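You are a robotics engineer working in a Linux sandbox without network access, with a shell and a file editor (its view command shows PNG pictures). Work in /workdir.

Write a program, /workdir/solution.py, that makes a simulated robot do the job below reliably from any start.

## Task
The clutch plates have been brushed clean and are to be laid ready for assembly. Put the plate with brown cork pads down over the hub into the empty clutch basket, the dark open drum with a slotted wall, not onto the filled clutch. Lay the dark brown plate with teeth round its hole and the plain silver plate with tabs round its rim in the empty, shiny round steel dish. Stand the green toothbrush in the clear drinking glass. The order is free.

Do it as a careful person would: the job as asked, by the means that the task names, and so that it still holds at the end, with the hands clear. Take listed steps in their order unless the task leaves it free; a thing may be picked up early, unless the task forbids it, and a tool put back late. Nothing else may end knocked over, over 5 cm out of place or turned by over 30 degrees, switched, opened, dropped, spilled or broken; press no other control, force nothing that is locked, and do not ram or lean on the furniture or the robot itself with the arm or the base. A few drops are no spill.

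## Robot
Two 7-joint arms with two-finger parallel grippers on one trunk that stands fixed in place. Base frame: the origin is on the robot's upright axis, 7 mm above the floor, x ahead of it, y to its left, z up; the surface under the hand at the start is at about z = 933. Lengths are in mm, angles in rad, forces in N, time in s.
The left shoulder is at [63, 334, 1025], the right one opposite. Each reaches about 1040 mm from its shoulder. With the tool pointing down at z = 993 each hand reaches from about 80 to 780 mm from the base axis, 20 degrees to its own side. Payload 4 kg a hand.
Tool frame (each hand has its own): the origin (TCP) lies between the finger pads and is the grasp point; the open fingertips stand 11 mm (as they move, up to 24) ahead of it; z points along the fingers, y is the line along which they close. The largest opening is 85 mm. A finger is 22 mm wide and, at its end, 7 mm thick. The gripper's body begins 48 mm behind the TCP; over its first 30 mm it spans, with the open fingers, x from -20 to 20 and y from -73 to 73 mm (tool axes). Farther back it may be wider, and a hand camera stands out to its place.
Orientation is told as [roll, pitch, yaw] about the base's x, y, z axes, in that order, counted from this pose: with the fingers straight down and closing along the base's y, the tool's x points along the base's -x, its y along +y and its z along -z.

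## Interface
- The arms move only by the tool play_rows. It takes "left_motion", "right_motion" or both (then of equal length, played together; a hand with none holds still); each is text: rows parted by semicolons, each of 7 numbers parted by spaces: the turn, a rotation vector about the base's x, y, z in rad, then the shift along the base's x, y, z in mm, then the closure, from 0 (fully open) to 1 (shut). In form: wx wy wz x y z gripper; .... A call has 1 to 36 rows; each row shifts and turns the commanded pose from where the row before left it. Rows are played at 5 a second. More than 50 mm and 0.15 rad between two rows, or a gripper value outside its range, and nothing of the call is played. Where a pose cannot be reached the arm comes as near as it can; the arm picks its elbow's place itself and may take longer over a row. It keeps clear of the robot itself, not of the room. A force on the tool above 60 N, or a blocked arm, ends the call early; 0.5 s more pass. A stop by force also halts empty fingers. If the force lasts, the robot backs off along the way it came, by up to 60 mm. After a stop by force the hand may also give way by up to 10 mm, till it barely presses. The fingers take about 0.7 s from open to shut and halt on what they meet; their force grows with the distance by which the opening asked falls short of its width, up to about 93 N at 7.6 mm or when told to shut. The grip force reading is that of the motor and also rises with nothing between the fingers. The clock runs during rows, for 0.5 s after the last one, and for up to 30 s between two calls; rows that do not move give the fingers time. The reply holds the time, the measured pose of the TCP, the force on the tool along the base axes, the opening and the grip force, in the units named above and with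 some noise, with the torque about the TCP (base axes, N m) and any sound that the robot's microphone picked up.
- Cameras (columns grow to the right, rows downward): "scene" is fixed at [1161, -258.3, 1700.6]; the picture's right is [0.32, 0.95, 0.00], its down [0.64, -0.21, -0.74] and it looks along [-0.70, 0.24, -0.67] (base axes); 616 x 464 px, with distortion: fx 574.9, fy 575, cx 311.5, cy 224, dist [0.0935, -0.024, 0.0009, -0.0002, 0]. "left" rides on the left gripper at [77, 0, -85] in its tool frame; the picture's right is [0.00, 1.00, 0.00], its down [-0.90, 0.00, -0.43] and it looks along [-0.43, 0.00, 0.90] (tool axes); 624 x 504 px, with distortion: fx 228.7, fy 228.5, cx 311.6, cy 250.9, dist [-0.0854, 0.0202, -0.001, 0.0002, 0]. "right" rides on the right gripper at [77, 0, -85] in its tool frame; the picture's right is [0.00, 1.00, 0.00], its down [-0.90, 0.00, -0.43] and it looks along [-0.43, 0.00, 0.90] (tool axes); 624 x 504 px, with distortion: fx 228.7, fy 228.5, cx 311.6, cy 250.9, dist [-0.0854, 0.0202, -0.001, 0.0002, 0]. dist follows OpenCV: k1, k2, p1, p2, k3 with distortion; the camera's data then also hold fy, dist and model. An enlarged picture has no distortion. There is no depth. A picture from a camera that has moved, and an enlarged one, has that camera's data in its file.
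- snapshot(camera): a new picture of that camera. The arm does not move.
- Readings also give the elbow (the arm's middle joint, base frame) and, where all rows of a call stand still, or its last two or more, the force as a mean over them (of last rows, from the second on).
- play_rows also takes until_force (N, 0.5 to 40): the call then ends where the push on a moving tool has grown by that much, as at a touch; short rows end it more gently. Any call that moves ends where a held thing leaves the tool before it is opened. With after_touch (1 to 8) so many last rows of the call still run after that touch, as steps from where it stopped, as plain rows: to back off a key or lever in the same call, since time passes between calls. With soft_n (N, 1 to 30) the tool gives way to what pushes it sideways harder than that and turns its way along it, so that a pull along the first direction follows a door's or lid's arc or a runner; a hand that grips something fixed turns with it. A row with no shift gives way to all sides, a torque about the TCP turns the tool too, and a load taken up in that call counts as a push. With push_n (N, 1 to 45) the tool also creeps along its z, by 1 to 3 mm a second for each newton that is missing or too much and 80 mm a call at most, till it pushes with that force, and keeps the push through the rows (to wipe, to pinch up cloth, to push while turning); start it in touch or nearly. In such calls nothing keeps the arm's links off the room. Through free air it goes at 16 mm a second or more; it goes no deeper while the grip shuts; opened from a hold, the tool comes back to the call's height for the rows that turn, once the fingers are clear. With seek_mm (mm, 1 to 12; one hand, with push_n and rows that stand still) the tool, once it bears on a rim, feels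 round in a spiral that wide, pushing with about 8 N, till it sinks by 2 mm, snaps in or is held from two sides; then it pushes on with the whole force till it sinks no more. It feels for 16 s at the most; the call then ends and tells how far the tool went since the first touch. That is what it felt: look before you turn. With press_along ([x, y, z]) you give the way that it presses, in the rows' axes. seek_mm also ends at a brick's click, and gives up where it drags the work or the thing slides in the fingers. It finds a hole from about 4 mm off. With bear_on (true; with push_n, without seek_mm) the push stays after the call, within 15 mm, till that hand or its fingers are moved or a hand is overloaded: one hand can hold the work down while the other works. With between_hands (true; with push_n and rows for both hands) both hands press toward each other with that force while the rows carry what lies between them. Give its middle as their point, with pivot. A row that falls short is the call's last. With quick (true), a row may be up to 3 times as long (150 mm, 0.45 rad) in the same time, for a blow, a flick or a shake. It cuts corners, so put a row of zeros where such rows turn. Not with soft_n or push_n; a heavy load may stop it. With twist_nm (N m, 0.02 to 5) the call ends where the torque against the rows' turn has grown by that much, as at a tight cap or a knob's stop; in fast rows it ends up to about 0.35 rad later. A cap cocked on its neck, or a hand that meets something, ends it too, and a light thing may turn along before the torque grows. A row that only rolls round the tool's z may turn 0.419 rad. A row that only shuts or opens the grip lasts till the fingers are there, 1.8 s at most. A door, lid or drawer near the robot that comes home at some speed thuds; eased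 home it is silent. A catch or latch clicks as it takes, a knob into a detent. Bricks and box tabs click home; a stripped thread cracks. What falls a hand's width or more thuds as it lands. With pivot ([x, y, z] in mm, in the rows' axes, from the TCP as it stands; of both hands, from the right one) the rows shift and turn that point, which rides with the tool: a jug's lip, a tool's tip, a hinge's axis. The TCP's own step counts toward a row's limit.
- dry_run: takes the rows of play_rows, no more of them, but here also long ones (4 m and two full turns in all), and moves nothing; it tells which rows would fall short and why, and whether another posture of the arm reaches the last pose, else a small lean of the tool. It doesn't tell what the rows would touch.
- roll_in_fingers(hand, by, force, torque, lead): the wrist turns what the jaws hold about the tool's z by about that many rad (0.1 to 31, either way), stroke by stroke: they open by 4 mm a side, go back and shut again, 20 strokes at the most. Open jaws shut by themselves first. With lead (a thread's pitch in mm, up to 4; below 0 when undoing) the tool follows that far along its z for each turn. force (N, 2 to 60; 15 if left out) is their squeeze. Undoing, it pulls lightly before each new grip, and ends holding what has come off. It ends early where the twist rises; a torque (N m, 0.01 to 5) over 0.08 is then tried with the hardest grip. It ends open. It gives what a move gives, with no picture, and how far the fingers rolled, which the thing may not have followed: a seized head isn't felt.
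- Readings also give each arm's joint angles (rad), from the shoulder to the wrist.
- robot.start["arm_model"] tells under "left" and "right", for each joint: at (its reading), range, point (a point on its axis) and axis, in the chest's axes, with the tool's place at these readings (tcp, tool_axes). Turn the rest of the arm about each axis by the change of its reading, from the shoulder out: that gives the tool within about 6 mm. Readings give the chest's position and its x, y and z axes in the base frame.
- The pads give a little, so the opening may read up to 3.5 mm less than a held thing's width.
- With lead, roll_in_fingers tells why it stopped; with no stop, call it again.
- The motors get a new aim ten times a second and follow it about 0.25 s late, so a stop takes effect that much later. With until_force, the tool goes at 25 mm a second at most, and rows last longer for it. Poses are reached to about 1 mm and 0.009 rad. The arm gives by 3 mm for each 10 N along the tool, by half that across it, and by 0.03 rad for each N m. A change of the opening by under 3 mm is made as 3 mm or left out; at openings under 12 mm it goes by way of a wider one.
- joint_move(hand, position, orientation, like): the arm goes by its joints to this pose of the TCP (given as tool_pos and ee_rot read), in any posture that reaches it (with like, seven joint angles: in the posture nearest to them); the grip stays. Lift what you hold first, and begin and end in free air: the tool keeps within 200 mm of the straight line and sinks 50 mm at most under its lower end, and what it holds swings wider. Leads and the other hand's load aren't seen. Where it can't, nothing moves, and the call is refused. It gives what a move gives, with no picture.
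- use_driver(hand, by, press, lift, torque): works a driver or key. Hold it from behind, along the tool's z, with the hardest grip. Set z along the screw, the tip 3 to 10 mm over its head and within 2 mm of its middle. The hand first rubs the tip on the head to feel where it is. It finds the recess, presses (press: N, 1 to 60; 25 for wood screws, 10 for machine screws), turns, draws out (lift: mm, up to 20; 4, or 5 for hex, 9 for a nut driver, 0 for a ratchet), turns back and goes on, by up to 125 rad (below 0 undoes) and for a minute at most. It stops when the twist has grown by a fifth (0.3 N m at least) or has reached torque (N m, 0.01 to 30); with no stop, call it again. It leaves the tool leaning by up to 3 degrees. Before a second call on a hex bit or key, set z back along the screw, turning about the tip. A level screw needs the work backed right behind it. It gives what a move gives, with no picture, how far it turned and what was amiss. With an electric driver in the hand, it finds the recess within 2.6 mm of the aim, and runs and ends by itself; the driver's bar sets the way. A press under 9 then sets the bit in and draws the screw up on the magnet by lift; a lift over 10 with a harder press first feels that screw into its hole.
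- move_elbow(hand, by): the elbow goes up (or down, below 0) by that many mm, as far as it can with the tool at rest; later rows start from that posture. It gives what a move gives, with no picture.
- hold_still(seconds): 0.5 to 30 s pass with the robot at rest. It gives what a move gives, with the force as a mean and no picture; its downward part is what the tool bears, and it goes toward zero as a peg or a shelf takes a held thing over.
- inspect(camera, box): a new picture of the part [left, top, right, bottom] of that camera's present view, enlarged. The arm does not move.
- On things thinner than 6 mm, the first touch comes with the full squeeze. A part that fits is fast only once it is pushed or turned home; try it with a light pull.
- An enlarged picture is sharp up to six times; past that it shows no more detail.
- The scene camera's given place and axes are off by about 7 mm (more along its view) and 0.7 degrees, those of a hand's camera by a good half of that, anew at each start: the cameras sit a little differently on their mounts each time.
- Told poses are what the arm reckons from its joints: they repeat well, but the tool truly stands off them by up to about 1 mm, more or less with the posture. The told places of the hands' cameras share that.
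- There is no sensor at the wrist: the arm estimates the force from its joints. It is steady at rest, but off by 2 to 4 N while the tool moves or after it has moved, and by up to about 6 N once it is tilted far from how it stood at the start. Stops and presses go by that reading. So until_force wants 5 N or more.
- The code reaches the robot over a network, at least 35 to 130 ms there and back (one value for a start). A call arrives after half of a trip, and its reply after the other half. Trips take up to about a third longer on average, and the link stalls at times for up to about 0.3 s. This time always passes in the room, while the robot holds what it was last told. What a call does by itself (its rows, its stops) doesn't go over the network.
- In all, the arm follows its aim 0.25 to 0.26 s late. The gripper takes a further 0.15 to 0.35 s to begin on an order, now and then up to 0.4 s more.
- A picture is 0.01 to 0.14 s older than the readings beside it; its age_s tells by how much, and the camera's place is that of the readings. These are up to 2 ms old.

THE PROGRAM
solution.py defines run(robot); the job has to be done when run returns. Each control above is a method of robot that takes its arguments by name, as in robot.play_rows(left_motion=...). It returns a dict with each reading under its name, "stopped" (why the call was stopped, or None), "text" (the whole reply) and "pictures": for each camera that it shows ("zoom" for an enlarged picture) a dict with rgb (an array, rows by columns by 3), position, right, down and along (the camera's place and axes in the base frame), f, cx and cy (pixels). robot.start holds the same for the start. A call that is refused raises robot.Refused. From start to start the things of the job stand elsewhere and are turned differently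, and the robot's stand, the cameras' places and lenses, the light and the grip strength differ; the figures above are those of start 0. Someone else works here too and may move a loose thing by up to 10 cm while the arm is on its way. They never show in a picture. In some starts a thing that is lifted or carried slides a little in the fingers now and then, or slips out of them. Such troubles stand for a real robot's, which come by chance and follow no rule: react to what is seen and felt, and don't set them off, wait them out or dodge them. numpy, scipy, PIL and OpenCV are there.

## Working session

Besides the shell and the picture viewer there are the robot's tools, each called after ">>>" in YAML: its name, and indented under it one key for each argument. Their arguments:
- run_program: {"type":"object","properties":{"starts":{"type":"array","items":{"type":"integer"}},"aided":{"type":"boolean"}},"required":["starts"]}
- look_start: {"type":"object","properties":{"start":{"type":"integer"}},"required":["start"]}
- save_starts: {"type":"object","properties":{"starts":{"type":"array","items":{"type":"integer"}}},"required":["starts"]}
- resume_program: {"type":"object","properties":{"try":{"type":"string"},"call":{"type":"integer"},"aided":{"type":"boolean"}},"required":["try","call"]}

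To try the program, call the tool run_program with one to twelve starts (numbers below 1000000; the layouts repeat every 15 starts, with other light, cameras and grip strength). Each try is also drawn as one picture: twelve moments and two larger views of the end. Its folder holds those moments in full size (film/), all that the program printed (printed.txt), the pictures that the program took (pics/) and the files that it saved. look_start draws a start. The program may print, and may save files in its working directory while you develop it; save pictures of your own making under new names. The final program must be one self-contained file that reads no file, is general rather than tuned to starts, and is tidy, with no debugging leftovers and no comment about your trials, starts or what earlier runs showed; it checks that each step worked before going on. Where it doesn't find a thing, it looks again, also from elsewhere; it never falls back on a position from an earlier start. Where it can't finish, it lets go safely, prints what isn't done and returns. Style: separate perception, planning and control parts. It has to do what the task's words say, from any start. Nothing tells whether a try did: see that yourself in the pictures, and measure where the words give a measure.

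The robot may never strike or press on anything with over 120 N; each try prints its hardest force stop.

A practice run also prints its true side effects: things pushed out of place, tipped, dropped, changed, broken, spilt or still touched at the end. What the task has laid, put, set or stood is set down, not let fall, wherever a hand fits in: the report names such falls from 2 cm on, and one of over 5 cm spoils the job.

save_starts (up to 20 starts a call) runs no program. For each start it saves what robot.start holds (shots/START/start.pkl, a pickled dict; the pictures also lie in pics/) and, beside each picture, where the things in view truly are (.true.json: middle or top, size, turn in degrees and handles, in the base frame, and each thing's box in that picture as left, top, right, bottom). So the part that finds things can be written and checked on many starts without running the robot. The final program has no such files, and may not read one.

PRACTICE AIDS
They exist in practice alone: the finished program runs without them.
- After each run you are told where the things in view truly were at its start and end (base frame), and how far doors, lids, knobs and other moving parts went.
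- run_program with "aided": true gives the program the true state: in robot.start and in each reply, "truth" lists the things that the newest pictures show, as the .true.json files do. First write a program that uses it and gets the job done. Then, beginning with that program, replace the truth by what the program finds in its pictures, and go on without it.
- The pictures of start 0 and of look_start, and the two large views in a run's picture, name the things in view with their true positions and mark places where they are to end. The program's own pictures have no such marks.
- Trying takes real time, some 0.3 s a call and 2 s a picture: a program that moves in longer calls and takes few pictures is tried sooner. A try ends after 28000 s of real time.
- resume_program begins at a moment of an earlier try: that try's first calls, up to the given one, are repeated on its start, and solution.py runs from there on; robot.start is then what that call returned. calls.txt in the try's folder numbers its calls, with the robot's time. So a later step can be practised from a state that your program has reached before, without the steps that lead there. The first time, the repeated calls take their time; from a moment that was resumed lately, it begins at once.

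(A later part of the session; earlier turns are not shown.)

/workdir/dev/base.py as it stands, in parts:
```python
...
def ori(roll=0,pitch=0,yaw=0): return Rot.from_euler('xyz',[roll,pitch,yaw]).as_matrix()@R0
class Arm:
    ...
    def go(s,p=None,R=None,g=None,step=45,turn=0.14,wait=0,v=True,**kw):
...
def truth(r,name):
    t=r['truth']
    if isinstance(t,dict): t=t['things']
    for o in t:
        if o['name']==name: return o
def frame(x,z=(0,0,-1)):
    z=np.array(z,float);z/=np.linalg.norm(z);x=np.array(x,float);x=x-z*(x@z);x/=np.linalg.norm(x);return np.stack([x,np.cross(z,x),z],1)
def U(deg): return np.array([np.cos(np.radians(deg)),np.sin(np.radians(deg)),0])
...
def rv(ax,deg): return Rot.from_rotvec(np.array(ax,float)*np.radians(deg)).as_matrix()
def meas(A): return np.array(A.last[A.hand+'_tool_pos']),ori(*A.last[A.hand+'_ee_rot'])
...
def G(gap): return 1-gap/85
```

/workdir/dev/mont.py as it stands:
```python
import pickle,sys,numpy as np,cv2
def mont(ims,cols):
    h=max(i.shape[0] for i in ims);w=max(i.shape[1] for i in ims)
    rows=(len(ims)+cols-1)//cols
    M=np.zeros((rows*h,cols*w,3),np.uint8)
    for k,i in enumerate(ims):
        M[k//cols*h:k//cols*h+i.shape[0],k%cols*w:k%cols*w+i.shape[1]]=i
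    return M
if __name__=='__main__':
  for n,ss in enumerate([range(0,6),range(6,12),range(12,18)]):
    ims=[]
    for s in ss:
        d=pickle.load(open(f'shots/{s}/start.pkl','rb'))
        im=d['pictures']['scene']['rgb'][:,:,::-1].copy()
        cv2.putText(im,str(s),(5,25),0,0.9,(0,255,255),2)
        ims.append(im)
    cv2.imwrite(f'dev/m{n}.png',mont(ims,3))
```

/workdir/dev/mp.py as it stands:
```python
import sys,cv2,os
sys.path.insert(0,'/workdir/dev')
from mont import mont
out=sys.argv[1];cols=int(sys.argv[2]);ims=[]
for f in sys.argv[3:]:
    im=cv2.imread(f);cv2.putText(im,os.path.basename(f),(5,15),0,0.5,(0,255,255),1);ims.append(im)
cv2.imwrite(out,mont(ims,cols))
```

```bash
cd /workdir; D=$(ls -d runs/* | tail -1); cut -c1-200 $D/printed.txt; python3 dev/mp.py dev/a.png 3 $D/pics/*_zoom.png
```

```text
right to [ 350. -350. 1200.] g 0.0 -> [349.1, -349.5, 1200.4] [0.0, 0.0, 0.0] F [-1.2, 0.2, -0.3] T [-0.03, -0.21, -0.03] gap 85.2 0.1 None
left to [ 450.  250. 1150.] g 0.0 -> [449.6, 249.8, 1149.6] [0.0, 0.0, 1.499] F [1.9, -1.9, -0.8] T [0.45, 0.13, 0.16] gap 85.2 0.1 None
left to [ 642.4  226.5 1036.8] g 0.647 -> [643.0, 226.4, 1037.0] [0.002, 0.001, 2.702] F [3.6, -1.4, 0.2] T [0.21, 0.31, 0.09] gap 29.9 0.2 None
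left to [642.4 226.5 964.8] g 0.647 -> [642.8, 227.0, 964.7] [-0.007, 0.0, 2.712] F [2.7, -0.2, -0.3] T [-0.04, 0.29, 0.16] gap 29.9 0.0 None
left to [642.4 226.5 952.8] g 0.647 -> [642.1, 226.7, 956.2] [-0.007, 0.0, 2.71] F [1.7, -3.7, -1.7] T [0.46, 0.17, -0.11] gap 29.9 0.1 stopped in row 8 (left hand): the force on the tool changed by a
left to [642.1 226.7 957.1] g 0.647 -> [642.1, 226.8, 957.3] [-0.007, 0.0, 2.71] F [2.2, -2.2, -1.6] T [0.36, 0.22, -0.06] gap 29.9 0.1 None
left to [642.1 226.7 957.1] g 1 -> [642.3, 226.6, 959.2] [-0.007, 0.001, 2.71] F [1.5, -1.7, 3.4] T [0.15, -0.09, 0.09] gap 0.0 82.6 None
    cork-lined clutch plate {'centre': [696.0, 202.0, 935.0], 'size': [105.0, 97.0, 3.0], 'yaw': 35.0, 'tilt': 0, 'foot_top_z': [933.0, 936.0]}
left to [642.1 226.7 967.1] g 1 -> [642.2, 226.6, 964.0] [-0.009, 0.0, 2.71] F [2.6, -2.0, 0.3] T [0.32, 0.23, 0.13] gap 0.0 69.5 stopped in row 3 (left hand): the held thing left the tool; the comman
    cork-lined clutch plate {'centre': [696.0, 202.0, 935.0], 'size': [105.0, 97.0, 3.0], 'yaw': 35.0, 'tilt': 0, 'foot_top_z': [933.0, 936.0]}
left to [ 642.2  226.6 1024. ] g 1 -> [642.0, 226.9, 1024.2] [-0.007, 0.0, 2.712] F [1.9, -1.4, -1.3] T [0.22, 0.08, 0.23] gap 0.0 68.7 None
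    cork-lined clutch plate {'centre': [696.0, 202.0, 935.0], 'size': [105.0, 97.0, 3.0], 'yaw': 35.0, 'tilt': 0, 'foot_top_z': [933.0, 936.0]}
left to [ 513.9   98.4 1026.8] g 1 -> [513.2, 98.2, 1026.4] [0.002, -0.004, 2.544] F [2.2, -0.7, -1.2] T [0.07, 0.22, 0.06] gap 0.0 69.1 None
    cork-lined clutch plate {'centre': [696.0, 202.0, 935.0], 'size': [105.0, 97.0, 3.0], 'yaw': 35.0, 'tilt': 0, 'foot_top_z': [933.0, 936.0]}
left to [513.9  98.4 991.8] g 1 -> [513.8, 99.2, 992.0] [0.0, 0.005, 2.553] F [1.5, -1.8, -0.1] T [0.31, 0.16, -0.01] gap 0.0 69.8 None
    cork-lined clutch plate {'centre': [696.0, 202.0, 935.0], 'size': [105.0, 97.0, 3.0], 'yaw': 35.0, 'tilt': 0, 'foot_top_z': [933.0, 936.0]}
left to [513.9  98.4 956.8] g 1 -> [513.8, 98.7, 976.8] [0.0, 0.005, 2.553] F [2.3, -1.6, 1.3] T [0.23, 0.22, 0.13] gap 0.0 68.9 stopped in row 14 (left hand): the force on the tool changed by as much
    cork-lined clutch plate {'centre': [696.0, 202.0, 935.0], 'size': [105.0, 97.0, 3.0], 'yaw': 35.0, 'tilt': 0, 'foot_top_z': [933.0, 936.0]}
left to [513.8  98.7 976.8] g 0.718 -> [513.8, 98.6, 976.2] [0.0, 0.003, 2.553] F [1.0, -0.9, -0.8] T [0.11, 0.21, 0.1] gap 25.2 0.0 None
    cork-lined clutch plate {'centre': [696.0, 202.0, 935.0], 'size': [105.0, 97.0, 3.0], 'yaw': 35.0, 'tilt': 0, 'foot_top_z': [933.0, 936.0]}
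left to [ 513.8   98.7 1056.8] g 0.718 -> [513.9, 98.6, 1057.6] [-0.002, 0.003, 2.553] F [2.7, -0.4, -0.4] T [0.01, 0.18, 0.05] gap 24.0 0.1 None
    cork-lined clutch plate {'centre': [696.0, 202.0, 935.0], 'size': [105.0, 97.0, 3.0], 'yaw': 35.0, 'tilt': 0, 'foot_top_z': [933.0, 936.0]}
left to [ 476.6  244.7 1076.6] g 0.553 -> [476.4, 244.7, 1077.7] [-0.002, 0.0, 1.501] F [2.6, -2.5, 1.2] T [0.37, 0.27, 0.12] gap 38.1 0.2 None
left to [ 476.6  244.7 1012.6] g 0.553 -> [476.5, 244.6, 1013.0] [-0.005, 0.009, 1.503] F [2.7, -1.6, 0.4] T [0.46, 0.22, 0.11] gap 38.1 0.1 None
left to [ 476.6  244.7 1001.6] g 0.553 -> [476.8, 244.2, 1005.6] [-0.007, 0.004, 1.503] F [3.4, -1.8, -0.6] T [0.23, 0.18, 0.08] gap 38.1 0.6 stopped in row 8 (left hand): the force on the tool change
left to [ 476.8  244.2 1006.6] g 0.553 -> [475.9, 244.6, 1005.5] [-0.007, 0.005, 1.503] F [4.0, -1.0, -0.9] T [0.07, 0.24, 0.12] gap 38.1 0.0 None
left to [ 476.8  244.2 1006.6] g 1 -> [476.2, 244.6, 1008.2] [-0.007, 0.004, 1.503] F [1.5, -1.8, 5.1] T [0.31, 0.28, -0.09] gap 0.0 82.3 None
    tabbed clutch plate {'centre': [516.0, 242.0, 984.0], 'size': [112.0, 104.0, 2.0], 'yaw': -94.0, 'tilt': 0, 'foot_top_z': [983.0, 985.0]}
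left to [ 476.8  244.2 1016.6] g 1 -> [476.1, 244.6, 1013.4] [-0.007, 0.005, 1.503] F [3.5, -1.2, -1.1] T [0.2, 0.33, 0.07] gap 0.0 73.1 stopped in row 4 (left hand): the held thing left the tool; the
    tabbed clutch plate {'centre': [516.0, 242.0, 984.0], 'size': [112.0, 104.0, 2.0], 'yaw': -94.0, 'tilt': 0, 'foot_top_z': [983.0, 985.0]}
left to [ 476.1  244.6 1053.4] g 1 -> [476.0, 245.1, 1053.4] [-0.007, 0.005, 1.503] F [1.1, -0.8, -1.0] T [0.08, -0.01, 0.06] gap 0.0 73.5 None
    tabbed clutch plate {'centre': [516.0, 242.0, 984.0], 'size': [112.0, 104.0, 2.0], 'yaw': -94.0, 'tilt': 0, 'foot_top_z': [983.0, 985.0]}
left to [ 476.1  244.6 1098.4] g 1 -> [476.1, 244.6, 1099.2] [-0.008, 0.005, 1.503] F [2.8, -0.8, -0.5] T [0.16, 0.29, 0.1] gap 0.0 73.7 None
left to [ 476.1  244.6 1053.4] g 1 -> [476.0, 244.8, 1053.6] [-0.007, 0.005, 1.503] F [1.9, -2.5, -0.5] T [0.3, 0.11, -0.02] gap 0.0 73.0 None
left to [ 476.1  244.6 1098.4] g 1 -> [475.5, 244.7, 1097.9] [-0.007, 0.005, 1.503] F [2.0, -3.5, 0.4] T [0.45, 0.2, 0.08] gap 0.0 73.2 None
left to [ 476.1  244.6 1053.4] g 1 -> [476.0, 244.6, 1053.4] [-0.007, 0.005, 1.503] F [2.8, -1.6, 1.3] T [0.3, 0.29, 0.23] gap 0.0 73.4 None
    tabbed clutch plate {'centre': [516.0, 242.0, 984.0], 'size': [112.0, 104.0, 2.0], 'yaw': -94.0, 'tilt': 0, 'foot_top_z': [983.0, 985.0]}
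    tabbed clutch plate {'centre': [516.0, 242.0, 984.0], 'size': [112.0, 104.0, 2.0], 'yaw': -94.0, 'tilt': 0, 'foot_top_z': [983.0, 985.0]}
left to [ 476.6  244.7 1004.6] g 1 -> [476.1, 244.5, 1008.4] [-0.005, 0.004, 1.503] F [2.8, -1.7, 0.8] T [0.21, 0.27, 0.18] gap 0.0 83.1 stopped in row 13 (left hand): the force on the tool changed by
left to [ 476.1  244.5 1008.4] g 0.553 -> [476.1, 244.5, 1008.4] [-0.005, 0.004, 1.503] F [2.7, -0.8, 0.5] T [0.08, 0.36, 0.09] gap 38.1 0.1 None
left to [ 476.6  244.7 1076.6] g 0.553 -> [476.0, 244.3, 1077.1] [-0.009, 0.005, 1.503] F [1.8, -0.8, 1.9] T [0.1, 0.07, 0.05] gap 38.1 0.0 None
    tabbed clutch plate {'centre': [514.0, 242.0, 984.0], 'size': [112.0, 104.0, 2.0], 'yaw': -94.0, 'tilt': 0, 'foot_top_z': [983.0, 985.0]}
left to [ 479.5  -92.1 1071.6] g 0.553 -> [479.3, -91.8, 1071.0] [-0.007, 0.009, -0.066] F [2.3, -0.8, -0.2] T [0.05, 0.23, 0.07] gap 38.1 0.1 None
left to [ 479.5  -92.1 1007.6] g 0.553 -> [479.6, -92.2, 1006.9] [-0.004, 0.002, -0.072] F [3.4, -0.9, -3.3] T [0.12, 0.31, -0.02] gap 38.1 0.0 None
left to [479.5 -92.1 996.6] g 0.553 -> [479.4, -92.2, 1000.4] [-0.004, 0.002, -0.072] F [0.5, -0.5, -1.2] T [0.09, -0.13, 0.16] gap 38.1 0.0 stopped in row 8 (left hand): the force on the tool changed
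left to [ 479.4  -92.2 1001.4] g 0.553 -> [479.7, -92.2, 1001.3] [-0.004, 0.002, -0.072] F [1.6, -1.0, -0.2] T [0.12, -0.09, 0.07] gap 38.1 0.1 None
left to [ 479.4  -92.2 1001.4] g 1 -> [480.1, -91.7, 1003.3] [-0.004, 0.0, -0.07] F [2.8, -0.3, 3.5] T [0.24, 0.16, -0.08] gap 0.0 83.2 None
    toothed clutch plate {'centre': [477.0, -130.0, 979.0], 'size': [100.0, 100.0, 2.0], 'yaw': -94.0, 'tilt': 0, 'foot_top_z': [978.0, 980.0]}
left to [ 479.4  -92.2 1011.4] g 1 -> [479.6, -91.8, 1008.3] [-0.004, 0.002, -0.072] F [1.3, -1.1, 0.6] T [0.16, 0.05, -0.08] gap 0.0 73.1 stopped in row 3 (left hand): the held thing left the tool; t
    toothed clutch plate {'centre': [477.0, -130.0, 979.0], 'size': [100.0, 100.0, 2.0], 'yaw': -94.0, 'tilt': 0, 'foot_top_z': [978.0, 980.0]}
left to [ 479.6  -91.8 1048.3] g 1 -> [479.4, -91.8, 1047.9] [-0.004, 0.002, -0.072] F [1.5, -1.3, -1.1] T [0.17, 0.14, 0.16] gap 0.0 73.7 None
    toothed clutch plate {'centre': [477.0, -130.0, 979.0], 'size': [100.0, 100.0, 2.0], 'yaw': -94.0, 'tilt': 0, 'foot_top_z': [978.0, 980.0]}
left to [ 479.6  -91.8 1093.3] g 1 -> [479.1, -91.3, 1093.6] [-0.004, 0.0, -0.072] F [1.7, -2.0, -0.9] T [0.27, 0.12, 0.0] gap 0.0 73.5 None
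left to [ 479.6  -91.8 1048.3] g 1 -> [479.7, -91.5, 1047.9] [-0.002, 0.002, -0.07] F [2.5, -0.3, -1.0] T [0.02, 0.21, 0.17] gap 0.0 73.1 None
left to [ 479.6  -91.8 1093.3] g 1 -> [479.5, -91.2, 1092.0] [-0.004, 0.002, -0.07] F [1.7, -0.9, -1.2] T [0.16, 0.07, 0.08] gap 0.0 73.5 None
left to [ 479.6  -91.8 1048.3] g 1 -> [479.5, -91.7, 1049.1] [-0.004, 0.002, -0.072] F [2.4, -3.3, 0.7] T [0.4, 0.22, 0.18] gap 0.0 73.3 None
    toothed clutch plate {'centre': [477.0, -130.0, 979.0], 'size': [100.0, 100.0, 2.0], 'yaw': -94.0, 'tilt': 0, 'foot_top_z': [978.0, 980.0]}
    toothed clutch plate {'centre': [477.0, -130.0, 979.0], 'size': [100.0, 100.0, 2.0], 'yaw': -94.0, 'tilt': 0, 'foot_top_z': [978.0, 980.0]}
left to [479.5 -92.1 999.6] g 1 -> [479.6, -92.1, 1003.1] [-0.004, 0.0, -0.072] F [1.5, -1.6, 1.1] T [0.25, 0.06, 0.09] gap 0.0 83.0 None
left to [479.5 -92.1 999.6] g 0.553 -> [479.6, -92.1, 1000.4] [-0.005, 0.0, -0.072] F [3.2, -2.0, -0.8] T [0.31, 0.37, 0.13] gap 38.1 0.1 None
left to [ 479.5  -92.1 1071.6] g 0.553 -> [479.6, -91.6, 1071.6] [-0.005, 0.0, -0.07] F [0.9, -2.3, -1.0] T [0.35, 0.08, 0.02] gap 38.1 0.1 None
    toothed clutch plate {'centre': [477.0, -125.0, 979.0], 'size': [100.0, 100.0, 2.0], 'yaw': -95.0, 'tilt': 0, 'foot_top_z': [978.0, 980.0]}
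```

View /workdir/dev/a.png

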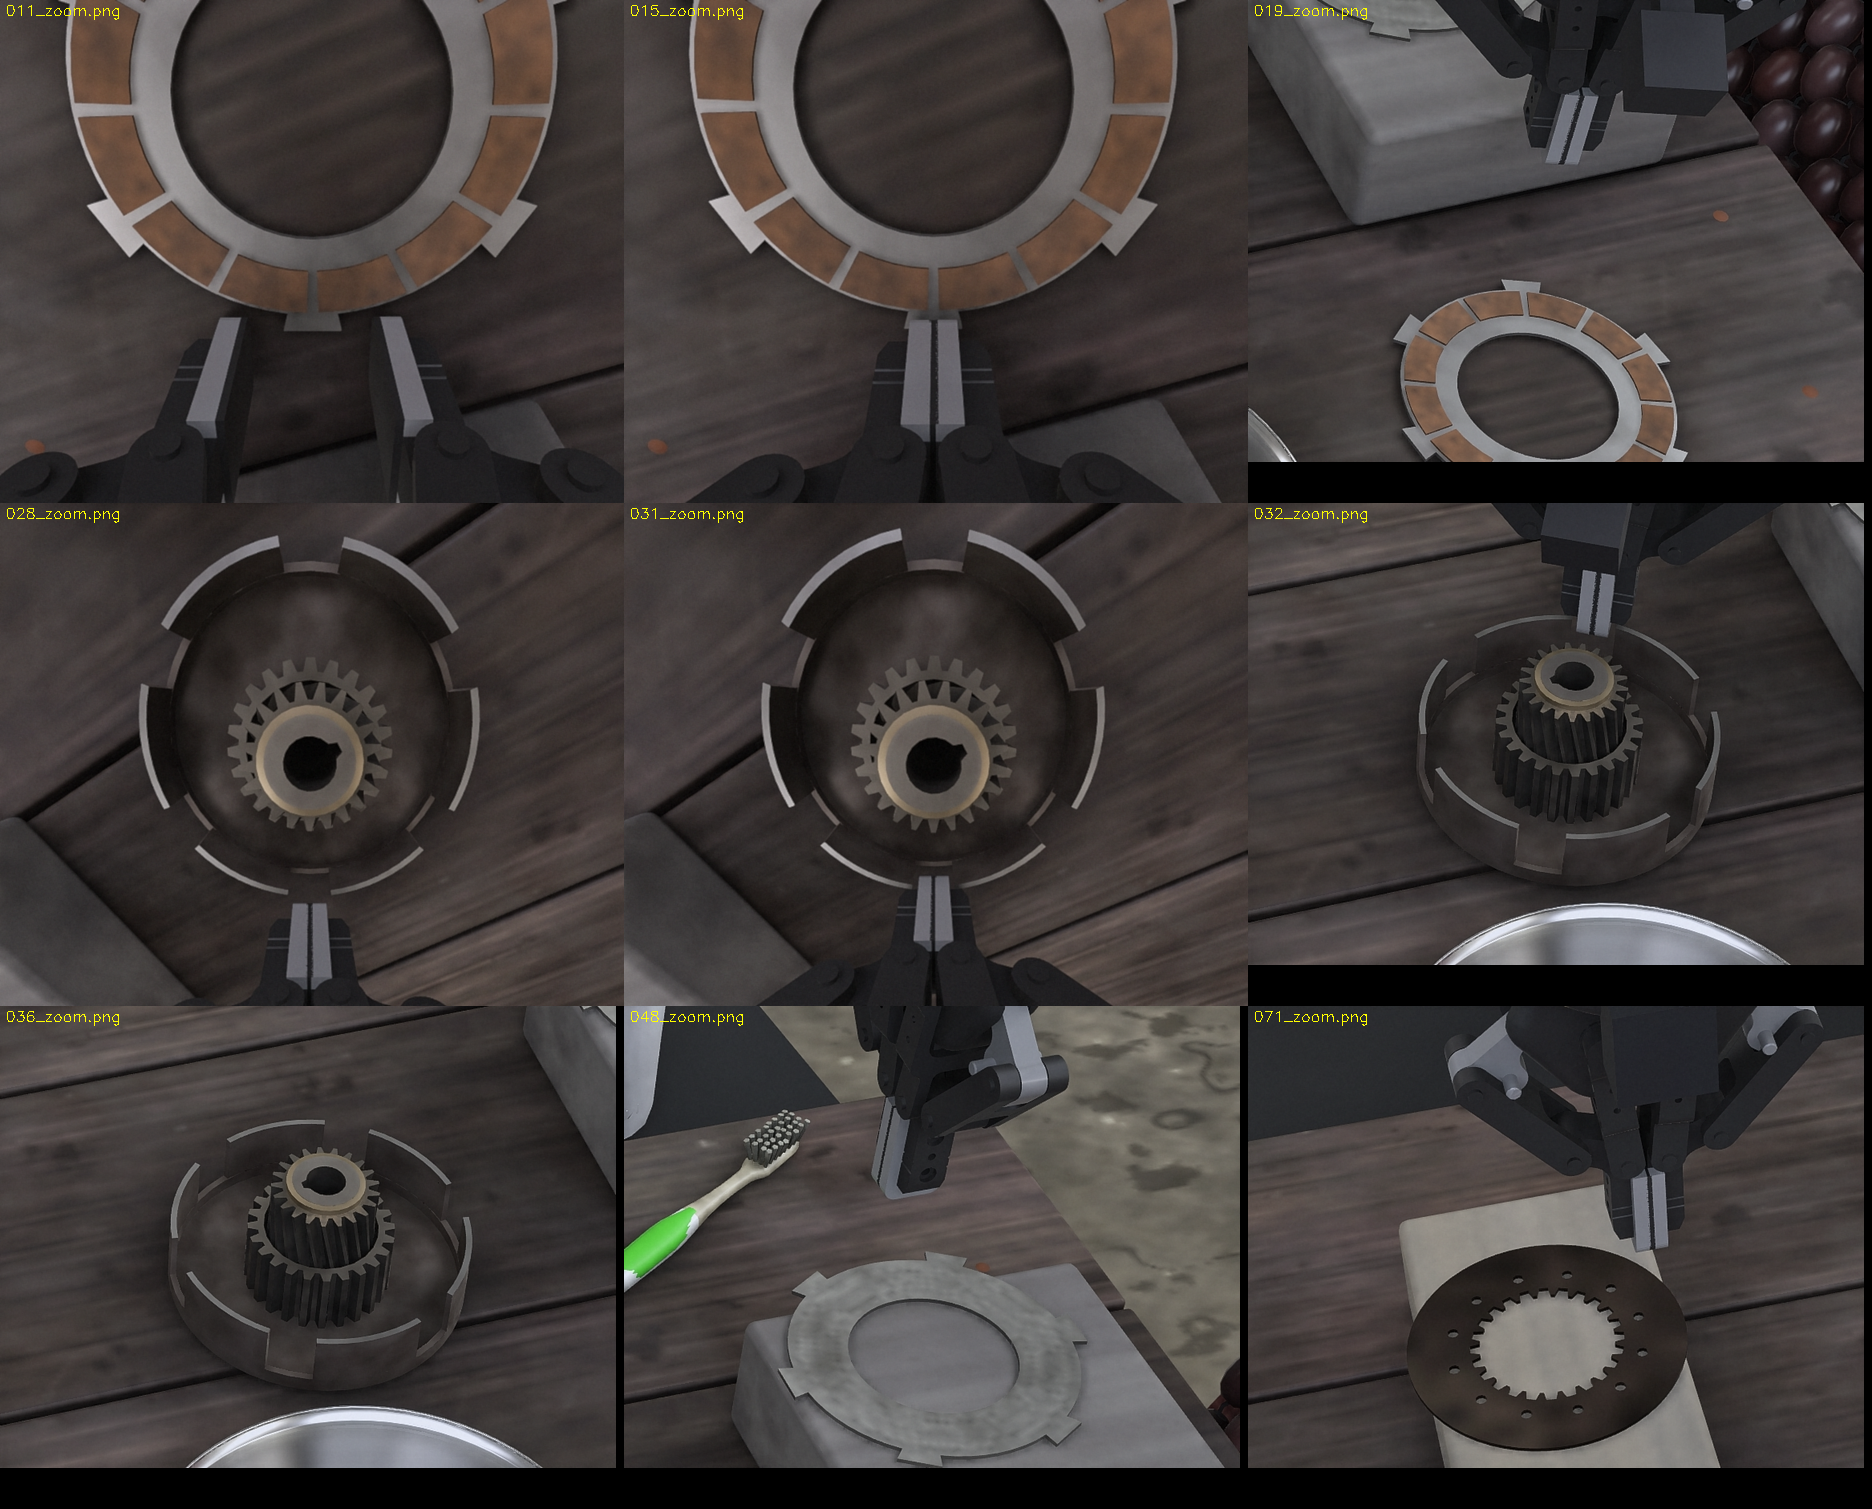

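```bash
cd /workdir; cat >> dev/base.py <<'E'
def st(A,name):
    o=truth(A.last,name);h=A.hand;r=A.last
    return 'z%.1f gap %.1f f %.0f Fz %.1f | %s tilt %s yaw %s'%(r[h+'_tool_pos'][2],r[h+'_finger_gap'],r[h+'_finger_force'],r[h+'_force'][2],[int(v) for v in o['centre']],o['tilt'],o['yaw'])+(' STOP '+r['stopped'][25:60] if r['stopped'] else '')
def trial(L,name,pose,g0,g1,dz,shake=True):
    o=truth(L.last,name);p,R=pose(o)
    print('==',name,'ask',g1,'dz',dz)
    L.go(p+Z*25,R,g=G(g0),v=False);L.go(p+Z*6,R,v=False);L.p,L.R=meas(L);L.go(p+Z*5,R,v=False)
    L.go(p-Z*5,step=1.5,until_force=6,v=False);print(' touch',st(L,name))
    zt=L.p.copy()
    L.go(L.p+Z*dz,v=False);L.go(g=G(g1),wait=3,v=False);print(' shut ',st(L,name))
    L.go(L.p+Z*15,step=3,v=False);print(' lift ',st(L,name))
    if truth(L.last,name)['centre'][2]>o['centre'][2]+3 and shake:
        L.go(L.p+Z*45,v=False);L.go(L.p-Z*45,v=False);print(' shake',st(L,name))
        L.last=L.robot.hold_still(seconds=15);print(' wait ',st(L,name))
        L.go(zt+Z*1,step=4,v=False)
    L.go(g=G(g0),wait=2,v=False);L.go(p+Z*25,v=False)
E
cat dev/base.py > solution.py; cat >> solution.py <<'E'
def run(robot):
    L=Arm(robot,'left');Rr=Arm(robot,'right')
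    C='cork-lined clutch plate'
    Rr.go([350,-350,1200],v=False)
    L.go([450,250,1150],ori(yaw=1.5),v=False)
    L.go([640,230,1100],ori(yaw=2.7),v=False)
    def tab(o):
        u=U(o['yaw']+120);return np.array(o['centre'][:2]+[933])+u*58+Z*23.8,frame(-u)
    def ring(ang,rm,z):
        def f(o):
            u=U(ang);return np.array(o['centre'][:2]+[z])+u*rm+Z*23.6,frame(np.cross(Z,u))
        return f
    for g1,dz in [(13,0),(12,0),(11,0),(9,0)]: trial(L,C,tab,26,g1,dz)
    L.go(L.p+Z*80,v=False)
    for g1,dz in [(20,0),(18,0),(14,0)]: trial(L,C,ring(185,36,933),36,g1,dz)
    L.go(L.p+Z*100,v=False);L.go([480,240,1080],v=False)
    for g1,dz in [(22,0),(21,0),(20,0),(18,0)]: trial(L,'tabbed clutch plate',ring(176,38.5,983),36,g1,dz)
    L.go(L.p+Z*60,v=False);L.go([480,-90,1080],ori(),v=False)
    for g1,dz in [(27,0),(25.5,0),(24,0),(22,0)]: trial(L,'toothed clutch plate',ring(86,36,978),40,g1,dz)
E
```

```text
(no output)
```

>>> run_program:
  starts: [0]
  aided: true

```text
start 0: the program ran to its end; ended at 277 s after 163 calls; force stops 0; side effects: none; picture: runs/005_start0/film.png
truly, at the start (base frame, mm): cork-lined clutch plate middle [695.0, 202.0, 935.0], turned 35.0 degrees; clutch basket top [562.0, 66.0, 936.0], turned -94.0 degrees; toothed clutch plate middle [477.0, -128.0, 979.0], turned -94.0 degrees; steel parts dish middle [718.0, 15.0, 954.0], turned -94.0 degrees; tabbed clutch plate middle [515.0, 242.0, 984.0], turned -94.0 degrees; green toothbrush middle [382.0, 206.0, 940.0], turned 118.0 degrees; tumbler middle [475.0, -292.0, 979.0], turned 57.0 degrees; wood offcut middle [477.0, -128.0, 955.0], turned -4.0 degrees; wood offcut middle [545.0, 248.0, 958.0], turned -94.0 degrees; empty clutch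 basket middle [562.0, 66.0, 958.0], turned -94.0 degrees
truly, at the end (base frame, mm): cork-lined clutch plate middle [698.0, 203.0, 935.0], turned 36.0 degrees; clutch basket top [562.0, 66.0, 936.0], turned -94.0 degrees; toothed clutch plate middle [476.0, -133.0, 979.0], turned -95.0 degrees; steel parts dish middle [718.0, 15.0, 954.0], turned -94.0 degrees; tabbed clutch plate middle [516.0, 242.0, 984.0], turned -94.0 degrees; green toothbrush middle [382.0, 206.0, 940.0], turned 118.0 degrees; tumbler middle [475.0, -292.0, 979.0], turned 57.0 degrees; wood offcut middle [476.0, -125.0, 955.0], turned -6.0 degrees; empty clutch basket middle [562.0, 66.0, 958.0], turned -94.0 degrees; hardwood board middle [727.0, -195.0, 939.0], turned -94.0 degrees; red rag middle [752.0, -167.0, 951.0], its own corners [[620.0, -120.0, 947.0], [684.0, -255.0, 947.0], [863.0, -254.0, 947.0], [774.0, -70.0, 946.0]], 54% lying open; white carrier bag middle [698.0, -357.0, 945.0]; wood offcut middle [542.0, 248.0, 958.0], turned -94.0 degrees; oiling brush middle [531.0, -598.0, 940.0], turned 86.0 degrees; steel wash tray middle [637.0, -596.0, 970.0], turned -94.0 degrees
: the force on the tool changed 
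 shut  z957.0 gap 21.9 f 71 Fz 0.9 | [698, 203, 935] tilt 0 yaw 36.0
 lift  z970.4 gap 21.9 f 71 Fz -1.6 | [698, 203, 948] tilt 0 yaw 36.0
 shake z969.9 gap 21.9 f 71 Fz -1.8 | [698, 203, 948] tilt 0 yaw 36.0
 wait  z970.2 gap 21.9 f 71 Fz -1.2 | [698, 203, 948] tilt 0 yaw 36.0
== tabbed clutch plate ask 22 dz 0
 touch z1005.6 gap 36.4 f 0 Fz 0.3 | [515, 242, 984] tilt 0 yaw -94.0 STOP nd): the force on the tool changed 
 shut  z1007.0 gap 22.4 f 0 Fz 2.2 | [516, 242, 986] tilt 3 yaw -94.0
 lift  z1021.1 gap 22.4 f 0 Fz -1.5 | [516, 242, 984] tilt 0 yaw -94.0
== tabbed clutch plate ask 21 dz 0
 touch z1005.6 gap 36.4 f 0 Fz 0.6 | [516, 242, 984] tilt 0 yaw -94.0 STOP nd): the force on the tool changed 
 shut  z1008.1 gap 20.4 f 0 Fz 4.4 | [517, 242, 985] tilt 2 yaw -94.0
 lift  z1020.9 gap 20.4 f 0 Fz -0.1 | [517, 242, 984] tilt 0 yaw -94.0
== tabbed clutch plate ask 20 dz 0
 touch z1005.5 gap 36.4 f 0 Fz 2.9 | [517, 242, 984] tilt 0 yaw -94.0 STOP nd): the force on the tool changed 
 shut  z1008.2 gap 19.6 f 0 Fz 4.5 | [516, 242, 985] tilt 1 yaw -94.0
 lift  z1020.5 gap 19.6 f 0 Fz -0.4 | [516, 242, 984] tilt 0 yaw -94.0
== tabbed clutch plate ask 18 dz 0
 touch z1005.8 gap 36.4 f 0 Fz 1.5 | [516, 242, 984] tilt 0 yaw -94.0 STOP nd): the force on the tool changed 
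 shut  z1008.5 gap 17.7 f 0 Fz 4.6 | [517, 242, 984] tilt 0 yaw -94.0
 lift  z1020.6 gap 17.7 f 0 Fz -1.0 | [516, 242, 984] tilt 0 yaw -94.0
== toothed clutch plate ask 27 dz 0
 touch z999.9 gap 40.8 f 0 Fz 3.0 | [477, -128, 979] tilt 0 yaw -94.0
 shut  z1001.8 gap 26.9 f 1 Fz 3.6 | [477, -130, 979] tilt 0 yaw -95.0
 lift  z1011.9 gap 26.9 f 0 Fz 0.9 | [477, -129, 979] tilt 0 yaw -94.0
== toothed clutch plate ask 25.5 dz 0
 touch z1000.2 gap 40.8 f 0 Fz 2.9 | [477, -129, 979] tilt 0 yaw -94.0
 shut  z1002.1 gap 25.7 f 0 Fz 6.9 | [476, -130, 979] tilt 0 yaw -94.0
 lift  z1011.9 gap 25.7 f 0 Fz -0.9 | [476, -130, 979] tilt 0 yaw -94.0
== toothed clutch plate ask 24 dz 0
 touch z1000.0 gap 39.6 f 1 Fz 5.2 | [476, -130, 979] tilt 0 yaw -94.0
 shut  z1003.0 gap 24.0 f 0 Fz 8.6 | [476, -131, 979] tilt 0 yaw -94.0
 lift  z1010.5 gap 24.0 f 0 Fz 0.3 | [476, -131, 979] tilt 0 yaw -94.0
== toothed clutch plate ask 22 dz 0
 touch z1000.1 gap 39.6 f 0 Fz -1.2 | [476, -131, 979] tilt 0 yaw -94.0 STOP nd): the force on the tool changed 
 shut  z1003.1 gap 21.6 f 0 Fz 4.9 | [476, -133, 979] tilt 0 yaw -95.0
 lift  z1015.7 gap 21.6 f 0 Fz 0.2 | [476, -133, 979] tilt 0 yaw -95.0
```

```bash
cd /workdir; D=$(ls -d runs/* | tail -1); cut -c1-200 $D/printed.txt
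```

```text
== cork-lined clutch plate ask 13 dz 0
 touch z956.9 gap 26.0 f 0 Fz -0.6 | [695, 202, 935] tilt 0 yaw 35.0 STOP nd): the force on the tool changed 
 shut  z957.4 gap 13.3 f 0 Fz 0.3 | [695, 202, 935] tilt 0 yaw 35.0
 lift  z971.2 gap 13.3 f 0 Fz -0.8 | [695, 202, 935] tilt 0 yaw 35.0
== cork-lined clutch plate ask 12 dz 0
 touch z956.7 gap 26.0 f 0 Fz -0.8 | [695, 202, 935] tilt 0 yaw 35.0 STOP nd): the force on the tool changed 
 shut  z957.1 gap 12.1 f 0 Fz 0.7 | [695, 202, 935] tilt 0 yaw 35.0
 lift  z972.2 gap 12.1 f 0 Fz -0.7 | [695, 202, 935] tilt 0 yaw 35.0
== cork-lined clutch plate ask 11 dz 0
 touch z956.7 gap 26.0 f 0 Fz 1.6 | [695, 202, 935] tilt 0 yaw 35.0 STOP nd): the force on the tool changed 
 shut  z957.1 gap 12.1 f 6 Fz 1.6 | [695, 202, 935] tilt 0 yaw 35.0
 lift  z972.0 gap 12.1 f 6 Fz -1.1 | [695, 202, 942] tilt 9 yaw 35.0
 shake z972.2 gap 12.1 f 13 Fz -0.9 | [695, 201, 942] tilt 9 yaw 35.0
 wait  z971.9 gap 11.2 f 0 Fz 0.0 | [694, 202, 935] tilt 0 yaw 35.0
== cork-lined clutch plate ask 9 dz 0
 touch z956.5 gap 26.4 f 0 Fz 4.5 | [694, 202, 935] tilt 0 yaw 35.0
 shut  z957.0 gap 12.1 f 35 Fz 7.1 | [694, 201, 935] tilt 0 yaw 35.0
 lift  z968.2 gap 12.1 f 34 Fz -0.9 | [694, 202, 946] tilt 0 yaw 35.0
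 shake z966.7 gap 12.1 f 34 Fz -0.1 | [694, 202, 944] tilt 0 yaw 35.0
 wait  z967.4 gap 8.3 f 0 Fz 0.6 | [697, 202, 935] tilt 0 yaw 35.0
== cork-lined clutch plate ask 20 dz 0
 touch z955.7 gap 36.4 f 0 Fz 1.2 | [697, 202, 935] tilt 0 yaw 35.0 STOP nd): the force on the tool changed 
 shut  z956.9 gap 21.9 f 17 Fz 2.8 | [697, 202, 935] tilt 0 yaw 35.0
 lift  z970.3 gap 21.9 f 17 Fz -1.1 | [697, 202, 948] tilt 0 yaw 35.0
 shake z971.2 gap 21.9 f 17 Fz -1.8 | [698, 202, 949] tilt 0 yaw 36.0
 wait  z971.2 gap 21.9 f 18 Fz -1.8 | [698, 202, 949] tilt 0 yaw 35.0
== cork-lined clutch plate ask 18 dz 0
 touch z955.6 gap 36.4 f 0 Fz 1.6 | [698, 202, 935] tilt 0 yaw 36.0 STOP nd): the force on the tool changed 
 shut  z956.8 gap 21.9 f 35 Fz 1.2 | [698, 203, 935] tilt 0 yaw 35.0
 lift  z970.5 gap 21.9 f 35 Fz -1.7 | [698, 203, 948] tilt 0 yaw 35.0
 shake z973.0 gap 21.9 f 35 Fz 0.6 | [698, 202, 951] tilt 0 yaw 35.0
 wait  z970.7 gap 21.9 f 35 Fz -1.7 | [697, 202, 949] tilt 0 yaw 35.0
== cork-lined clutch plate ask 14 dz 0
 touch z955.9 gap 36.0 f 0 Fz 0.9 | [698, 202, 935] tilt 0 yaw 35.0 STOP nd): the force on the tool changed 
 shut  z957.0 gap 21.9 f 71 Fz 0.9 | [698, 203, 935] tilt 0 yaw 36.0
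 lift  z970.4 gap 21.9 f 71 Fz -1.6 | [698, 203, 948] tilt 0 yaw 36.0
 shake z969.9 gap 21.9 f 71 Fz -1.8 | [698, 203, 948] tilt 0 yaw 36.0
 wait  z970.2 gap 21.9 f 71 Fz -1.2 | [698, 203, 948] tilt 0 yaw 36.0
== tabbed clutch plate ask 22 dz 0
 touch z1005.6 gap 36.4 f 0 Fz 0.3 | [515, 242, 984] tilt 0 yaw -94.0 STOP nd): the force on the tool changed 
 shut  z1007.0 gap 22.4 f 0 Fz 2.2 | [516, 242, 986] tilt 3 yaw -94.0
 lift  z1021.1 gap 22.4 f 0 Fz -1.5 | [516, 242, 984] tilt 0 yaw -94.0
== tabbed clutch plate ask 21 dz 0
 touch z1005.6 gap 36.4 f 0 Fz 0.6 | [516, 242, 984] tilt 0 yaw -94.0 STOP nd): the force on the tool changed 
 shut  z1008.1 gap 20.4 f 0 Fz 4.4 | [517, 242, 985] tilt 2 yaw -94.0
 lift  z1020.9 gap 20.4 f 0 Fz -0.1 | [517, 242, 984] tilt 0 yaw -94.0
== tabbed clutch plate ask 20 dz 0
 touch z1005.5 gap 36.4 f 0 Fz 2.9 | [517, 242, 984] tilt 0 yaw -94.0 STOP nd): the force on the tool changed 
 shut  z1008.2 gap 19.6 f 0 Fz 4.5 | [516, 242, 985] tilt 1 yaw -94.0
 lift  z1020.5 gap 19.6 f 0 Fz -0.4 | [516, 242, 984] tilt 0 yaw -94.0
== tabbed clutch plate ask 18 dz 0
 touch z1005.8 gap 36.4 f 0 Fz 1.5 | [516, 242, 984] tilt 0 yaw -94.0 STOP nd): the force on the tool changed 
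 shut  z1008.5 gap 17.7 f 0 Fz 4.6 | [517, 242, 984] tilt 0 yaw -94.0
 lift  z1020.6 gap 17.7 f 0 Fz -1.0 | [516, 242, 984] tilt 0 yaw -94.0
== toothed clutch plate ask 27 dz 0
 touch z999.9 gap 40.8 f 0 Fz 3.0 | [477, -128, 979] tilt 0 yaw -94.0
 shut  z1001.8 gap 26.9 f 1 Fz 3.6 | [477, -130, 979] tilt 0 yaw -95.0
 lift  z1011.9 gap 26.9 f 0 Fz 0.9 | [477, -129, 979] tilt 0 yaw -94.0
== toothed clutch plate ask 25.5 dz 0
 touch z1000.2 gap 40.8 f 0 Fz 2.9 | [477, -129, 979] tilt 0 yaw -94.0
 shut  z1002.1 gap 25.7 f 0 Fz 6.9 | [476, -130, 979] tilt 0 yaw -94.0
 lift  z1011.9 gap 25.7 f 0 Fz -0.9 | [476, -130, 979] tilt 0 yaw -94.0
== toothed clutch plate ask 24 dz 0
 touch z1000.0 gap 39.6 f 1 Fz 5.2 | [476, -130, 979] tilt 0 yaw -94.0
 shut  z1003.0 gap 24.0 f 0 Fz 8.6 | [476, -131, 979] tilt 0 yaw -94.0
 lift  z1010.5 gap 24.0 f 0 Fz 0.3 | [476, -131, 979] tilt 0 yaw -94.0
== toothed clutch plate ask 22 dz 0
 touch z1000.1 gap 39.6 f 0 Fz -1.2 | [476, -131, 979] tilt 0 yaw -94.0 STOP nd): the force on the tool changed 
 shut  z1003.1 gap 21.6 f 0 Fz 4.9 | [476, -133, 979] tilt 0 yaw -95.0
 lift  z1015.7 gap 21.6 f 0 Fz 0.2 | [476, -133, 979] tilt 0 yaw -95.0
```

```bash
cd /workdir; cat >> dev/base.py <<'E'
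def tip(gap): return np.interp(gap,[0,12,23,34,42,59,85],[23.4,23.8,23.7,22.8,21.8,18.7,11.4])
def trial2(L,name,pose,g0,g1,push=None,touch=True,wait=15):
    o=truth(L.last,name);p,R=pose(o)
    print('==',name,'ask',g1,'push',push,'tilt',np.degrees(np.arccos(-R[2,2])).round(0))
    L.go(p+Z*25,R,g=G(g0),v=False);L.go(p+Z*8,R,v=False);L.p,L.R=meas(L);L.go(p+Z*7,R,v=False)
    if touch: L.go(p-Z*5,step=1.5,until_force=6,v=False)
    else: L.go(p,step=2,until_force=6,v=False)
    print(' touch',st(L,name))
    zt=L.p.copy()
    if push:
        L.go(wait=4,push_n=push,v=False);print(' push',st(L,name))
        L.go(g=G(g1),wait=3,push_n=push,v=False);L.p=meas(L)[0]-Z*0.3*push
    else: L.go(g=G(g1),wait=3,v=False)
    print(' shut ',st(L,name))
    L.go(zt+Z*15,step=3,v=False);print(' lift ',st(L,name))
    if truth(L.last,name)['centre'][2]>o['centre'][2]+3:
        L.go(L.p+Z*45,v=False);L.go(L.p-Z*45,v=False);print(' shake',st(L,name))
        L.last=L.robot.hold_still(seconds=wait);print(' wait ',st(L,name))
        L.p=meas(L)[0];L.go(zt+Z*1,step=4,v=False)
    L.go(g=G(g0),wait=2,v=False);L.p=meas(L)[0];L.go(p+Z*25,v=False)
def ring(ang,rm,z,lean=0,pitch=0,half=13,dz=0,xc=0):
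    def f(o):
        u=U(ang);t=np.cross(Z,u);R=rv(u,pitch)@rv(t,lean)@frame(t)
        # lowest point of the inner finger on the support
        s=-np.sign(R[:,1]@u)
        low=min((R@np.array([x,s*half,23.6]))[2] for x in (-11,11))
        c=R@np.array([xc*-np.sign(R[2,0]),0,23.6])
        p=np.array(o['centre'][:2]+[z])+u*rm-c;p[2]=z-low+dz
        return p,R
    return f
E
cat dev/base.py > solution.py; cat >> solution.py <<'E'
def run(robot):
    L=Arm(robot,'left');Rr=Arm(robot,'right')
    C='cork-lined clutch plate';TB='tabbed clutch plate';TO='toothed clutch plate'
    Rr.go([350,-350,1200],v=False)
    L.go([480,-90,1080],ori(yaw=1.5),v=False)
    for g1,push in [(25,8),(25,20),(22,20),(25,35)]: trial2(L,TO,ring(176,36,978),34,g1,push)
    for g1,push in [(23,None),(23,10)]: trial2(L,TO,ring(176,37,978,pitch=15,xc=10),34,g1,push)
    L.go(L.p+Z*20,v=False)
    for g1,lean in [(25,5),(25,12)]: trial2(L,TO,ring(86,36,978,lean=lean),34,g1)
    L.go(L.p+Z*70,v=False);L.go([480,240,1080],ori(yaw=1.5),v=False)
    for g1,lean in [(20,5),(20,12),(18,20)]: trial2(L,TB,ring(176,38.5,983,lean=lean),30,g1)
    L.go(L.p+Z*20,v=False)
    for g1,push in [(20,None),(20,8),(20,20)]: trial2(L,TB,ring(296,38.5,983),30,g1,push)
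    # drag
    o=truth(L.last,TB);p,R=ring(176,38.5,983)(o);u=U(176)
    L.go(p+Z*25,R,g=G(36),v=False);L.go(p-Z*5,step=2,until_force=6,v=False);print(' touch',st(L,TB))
    L.go(L.p+u*26,step=3,v=False);print(' drag',st(L,TB));L.go(L.p+Z*20,v=False)
    for g1,dz in [(20,-3),(17,-3),(0,-3),(17,-1.5)]: trial2(L,TB,ring(176,40,983,dz=dz),32,g1,touch=False)
    for g1,dz in [(17,-6),(17,-12)]: trial2(L,TB,ring(176,40,983,dz=dz,pitch=30,xc=5),32,g1,touch=False)
    L.go(L.p+Z*70,v=False);L.go([640,230,1100],ori(yaw=2.7),v=False)
    for g1,pitch,xc in [(16,8,5),(16,15,8),(16,25,9),(16,40,11)]: trial2(L,C,ring(305,37,933,pitch=pitch*-1,xc=xc),32,g1)
E
```

```text
(no output)
```

>>> run_program:
  starts: [0]
  aided: true

```text
start 0: the program ran to its end; ended at 350 s after 223 calls; force stops 1, the hardest at 60 N; side effects: none; picture: runs/006_start0/film.png
truly, at the start (base frame, mm): cork-lined clutch plate middle [695.0, 202.0, 935.0], turned 35.0 degrees; clutch basket top [562.0, 66.0, 936.0], turned -94.0 degrees; toothed clutch plate middle [477.0, -128.0, 979.0], turned -94.0 degrees; steel parts dish middle [718.0, 15.0, 954.0], turned -94.0 degrees; tabbed clutch plate middle [515.0, 242.0, 984.0], turned -94.0 degrees; green toothbrush middle [382.0, 206.0, 940.0], turned 118.0 degrees; tumbler middle [475.0, -292.0, 979.0], turned 57.0 degrees; wood offcut middle [477.0, -128.0, 955.0], turned -4.0 degrees; wood offcut middle [545.0, 248.0, 958.0], turned -94.0 degrees; empty clutch basket middle [562.0, 66.0, 958.0], turned -94.0 degrees
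truly, at the end (base frame, mm): cork-lined clutch plate middle [684.0, 215.0, 935.0], turned 39.0 degrees; clutch basket top [562.0, 66.0, 936.0], turned -94.0 degrees; toothed clutch plate middle [478.0, -131.0, 979.0], turned -99.0 degrees; steel parts dish middle [718.0, 15.0, 954.0], turned -94.0 degrees; tabbed clutch plate middle [549.0, 240.0, 984.0], turned -92.0 degrees; green toothbrush middle [382.0, 206.0, 940.0], turned 118.0 degrees; tumbler middle [475.0, -292.0, 979.0], turned 57.0 degrees; wood offcut middle [558.0, 244.0, 958.0], turned -94.0 degrees; empty clutch basket middle [562.0, 66.0, 958.0], turned -94.0 degrees; carburettor body middle [990.0, 244.0, 963.0], turned -116.0 degrees; assembled clutch middle [981.0, -36.0, 959.0], turned -82.0 degrees; red rag middle [752.0, -167.0, 951.0], its own corners [[620.0, -120.0, 947.0], [684.0, -255.0, 947.0], [863.0, -254.0, 947.0], [774.0, -70.0, 946.0]], 54% lying open; wood offcut middle [490.0, -134.0, 955.0], turned -4.0 degrees; gear cluster middle [1059.0, 81.0, 977.0], turned -94.0 degrees; hardwood board middle [727.0, -195.0, 939.0], turned -94.0 degrees; carburettor body middle [1114.0, 228.0, 963.0], turned -94.0 degrees
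, 241, 984] tilt 0 yaw -93.0 STOP nd): the held thing left the tool; 
== tabbed clutch plate ask 17 push None tilt 0.0
 touch z1006.1 gap 32.0 f 0 Fz 4.8 | [550, 241, 984] tilt 0 yaw -93.0
 shut  z1008.5 gap 16.8 f 0 Fz 3.8 | [549, 241, 984] tilt 0 yaw -93.0
 lift  z1020.0 gap 16.8 f 0 Fz -2.1 | [549, 241, 984] tilt 0 yaw -93.0
== tabbed clutch plate ask 17 push None tilt 30.0
 touch z1008.1 gap 32.0 f 0 Fz 2.2 | [549, 241, 984] tilt 0 yaw -93.0 STOP nd): the force on the tool changed 
 shut  z1010.4 gap 16.8 f 0 Fz 5.6 | [549, 241, 984] tilt 0 yaw -93.0
 lift  z1015.9 gap 16.8 f 0 Fz 0.0 | [549, 241, 984] tilt 0 yaw -93.0 STOP nd): the held thing left the tool; 
== tabbed clutch plate ask 17 push None tilt 30.0
 touch z1008.0 gap 32.0 f 0 Fz 2.0 | [549, 241, 984] tilt 0 yaw -93.0 STOP nd): the force on the tool changed 
 shut  z1009.6 gap 19.6 f 16 Fz 6.1 | [549, 241, 984] tilt 0 yaw -92.0
 lift  z1014.9 gap 17.2 f 0 Fz 1.5 | [549, 240, 984] tilt 0 yaw -92.0 STOP nd): the held thing left the tool; 
== cork-lined clutch plate ask 16 push None tilt 8.0
 touch z967.7 gap 32.0 f 0 Fz -0.9 | [695, 202, 935] tilt 0 yaw 35.0
 shut  z967.8 gap 16.0 f 0 Fz -0.8 | [695, 202, 935] tilt 0 yaw 35.0
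 lift  z982.7 gap 16.0 f 0 Fz -1.7 | [695, 202, 935] tilt 0 yaw 35.0
== cork-lined clutch plate ask 16 push None tilt 15.0
 touch z960.3 gap 32.0 f 0 Fz 1.2 | [695, 202, 935] tilt 0 yaw 35.0 STOP nd): the force on the tool changed 
 shut  z961.1 gap 16.0 f 0 Fz 2.5 | [692, 207, 935] tilt 0 yaw 35.0
 lift  z974.0 gap 16.0 f 0 Fz 0.0 | [692, 207, 935] tilt 0 yaw 35.0
== cork-lined clutch plate ask 16 push None tilt 25.0
 touch z957.9 gap 32.0 f 0 Fz -0.6 | [692, 209, 935] tilt 0 yaw 36.0 STOP nd): the force on the tool changed 
 shut  z959.8 gap 20.1 f 23 Fz 1.6 | [687, 212, 935] tilt 0 yaw 39.0
 lift  z971.8 gap 20.1 f 24 Fz -0.8 | [686, 212, 947] tilt 0 yaw 39.0
 shake z959.6 gap 19.6 f 24 Fz -1.5 | [686, 212, 935] tilt 0 yaw 38.0 STOP nd): the force on the tool passed i
 wait  z959.7 gap 19.6 f 24 Fz -1.6 | [686, 212, 935] tilt 0 yaw 38.0
== cork-lined clutch plate ask 16 push None tilt 40.0
 touch z958.0 gap 32.5 f 0 Fz 1.8 | [687, 212, 935] tilt 0 yaw 38.0 STOP nd): the force on the tool changed 
 shut  z958.9 gap 20.4 f 35 Fz 2.5 | [685, 215, 935] tilt 0 yaw 39.0
 lift  z971.7 gap 20.4 f 35 Fz -1.4 | [684, 214, 947] tilt 0 yaw 39.0
 shake z958.8 gap 20.4 f 35 Fz 41.2 | [684, 215, 935] tilt 0 yaw 39.0
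 wait  z958.7 gap 20.4 f 35 Fz 40.3 | [684, 214, 935] tilt 0 yaw 39.0
```

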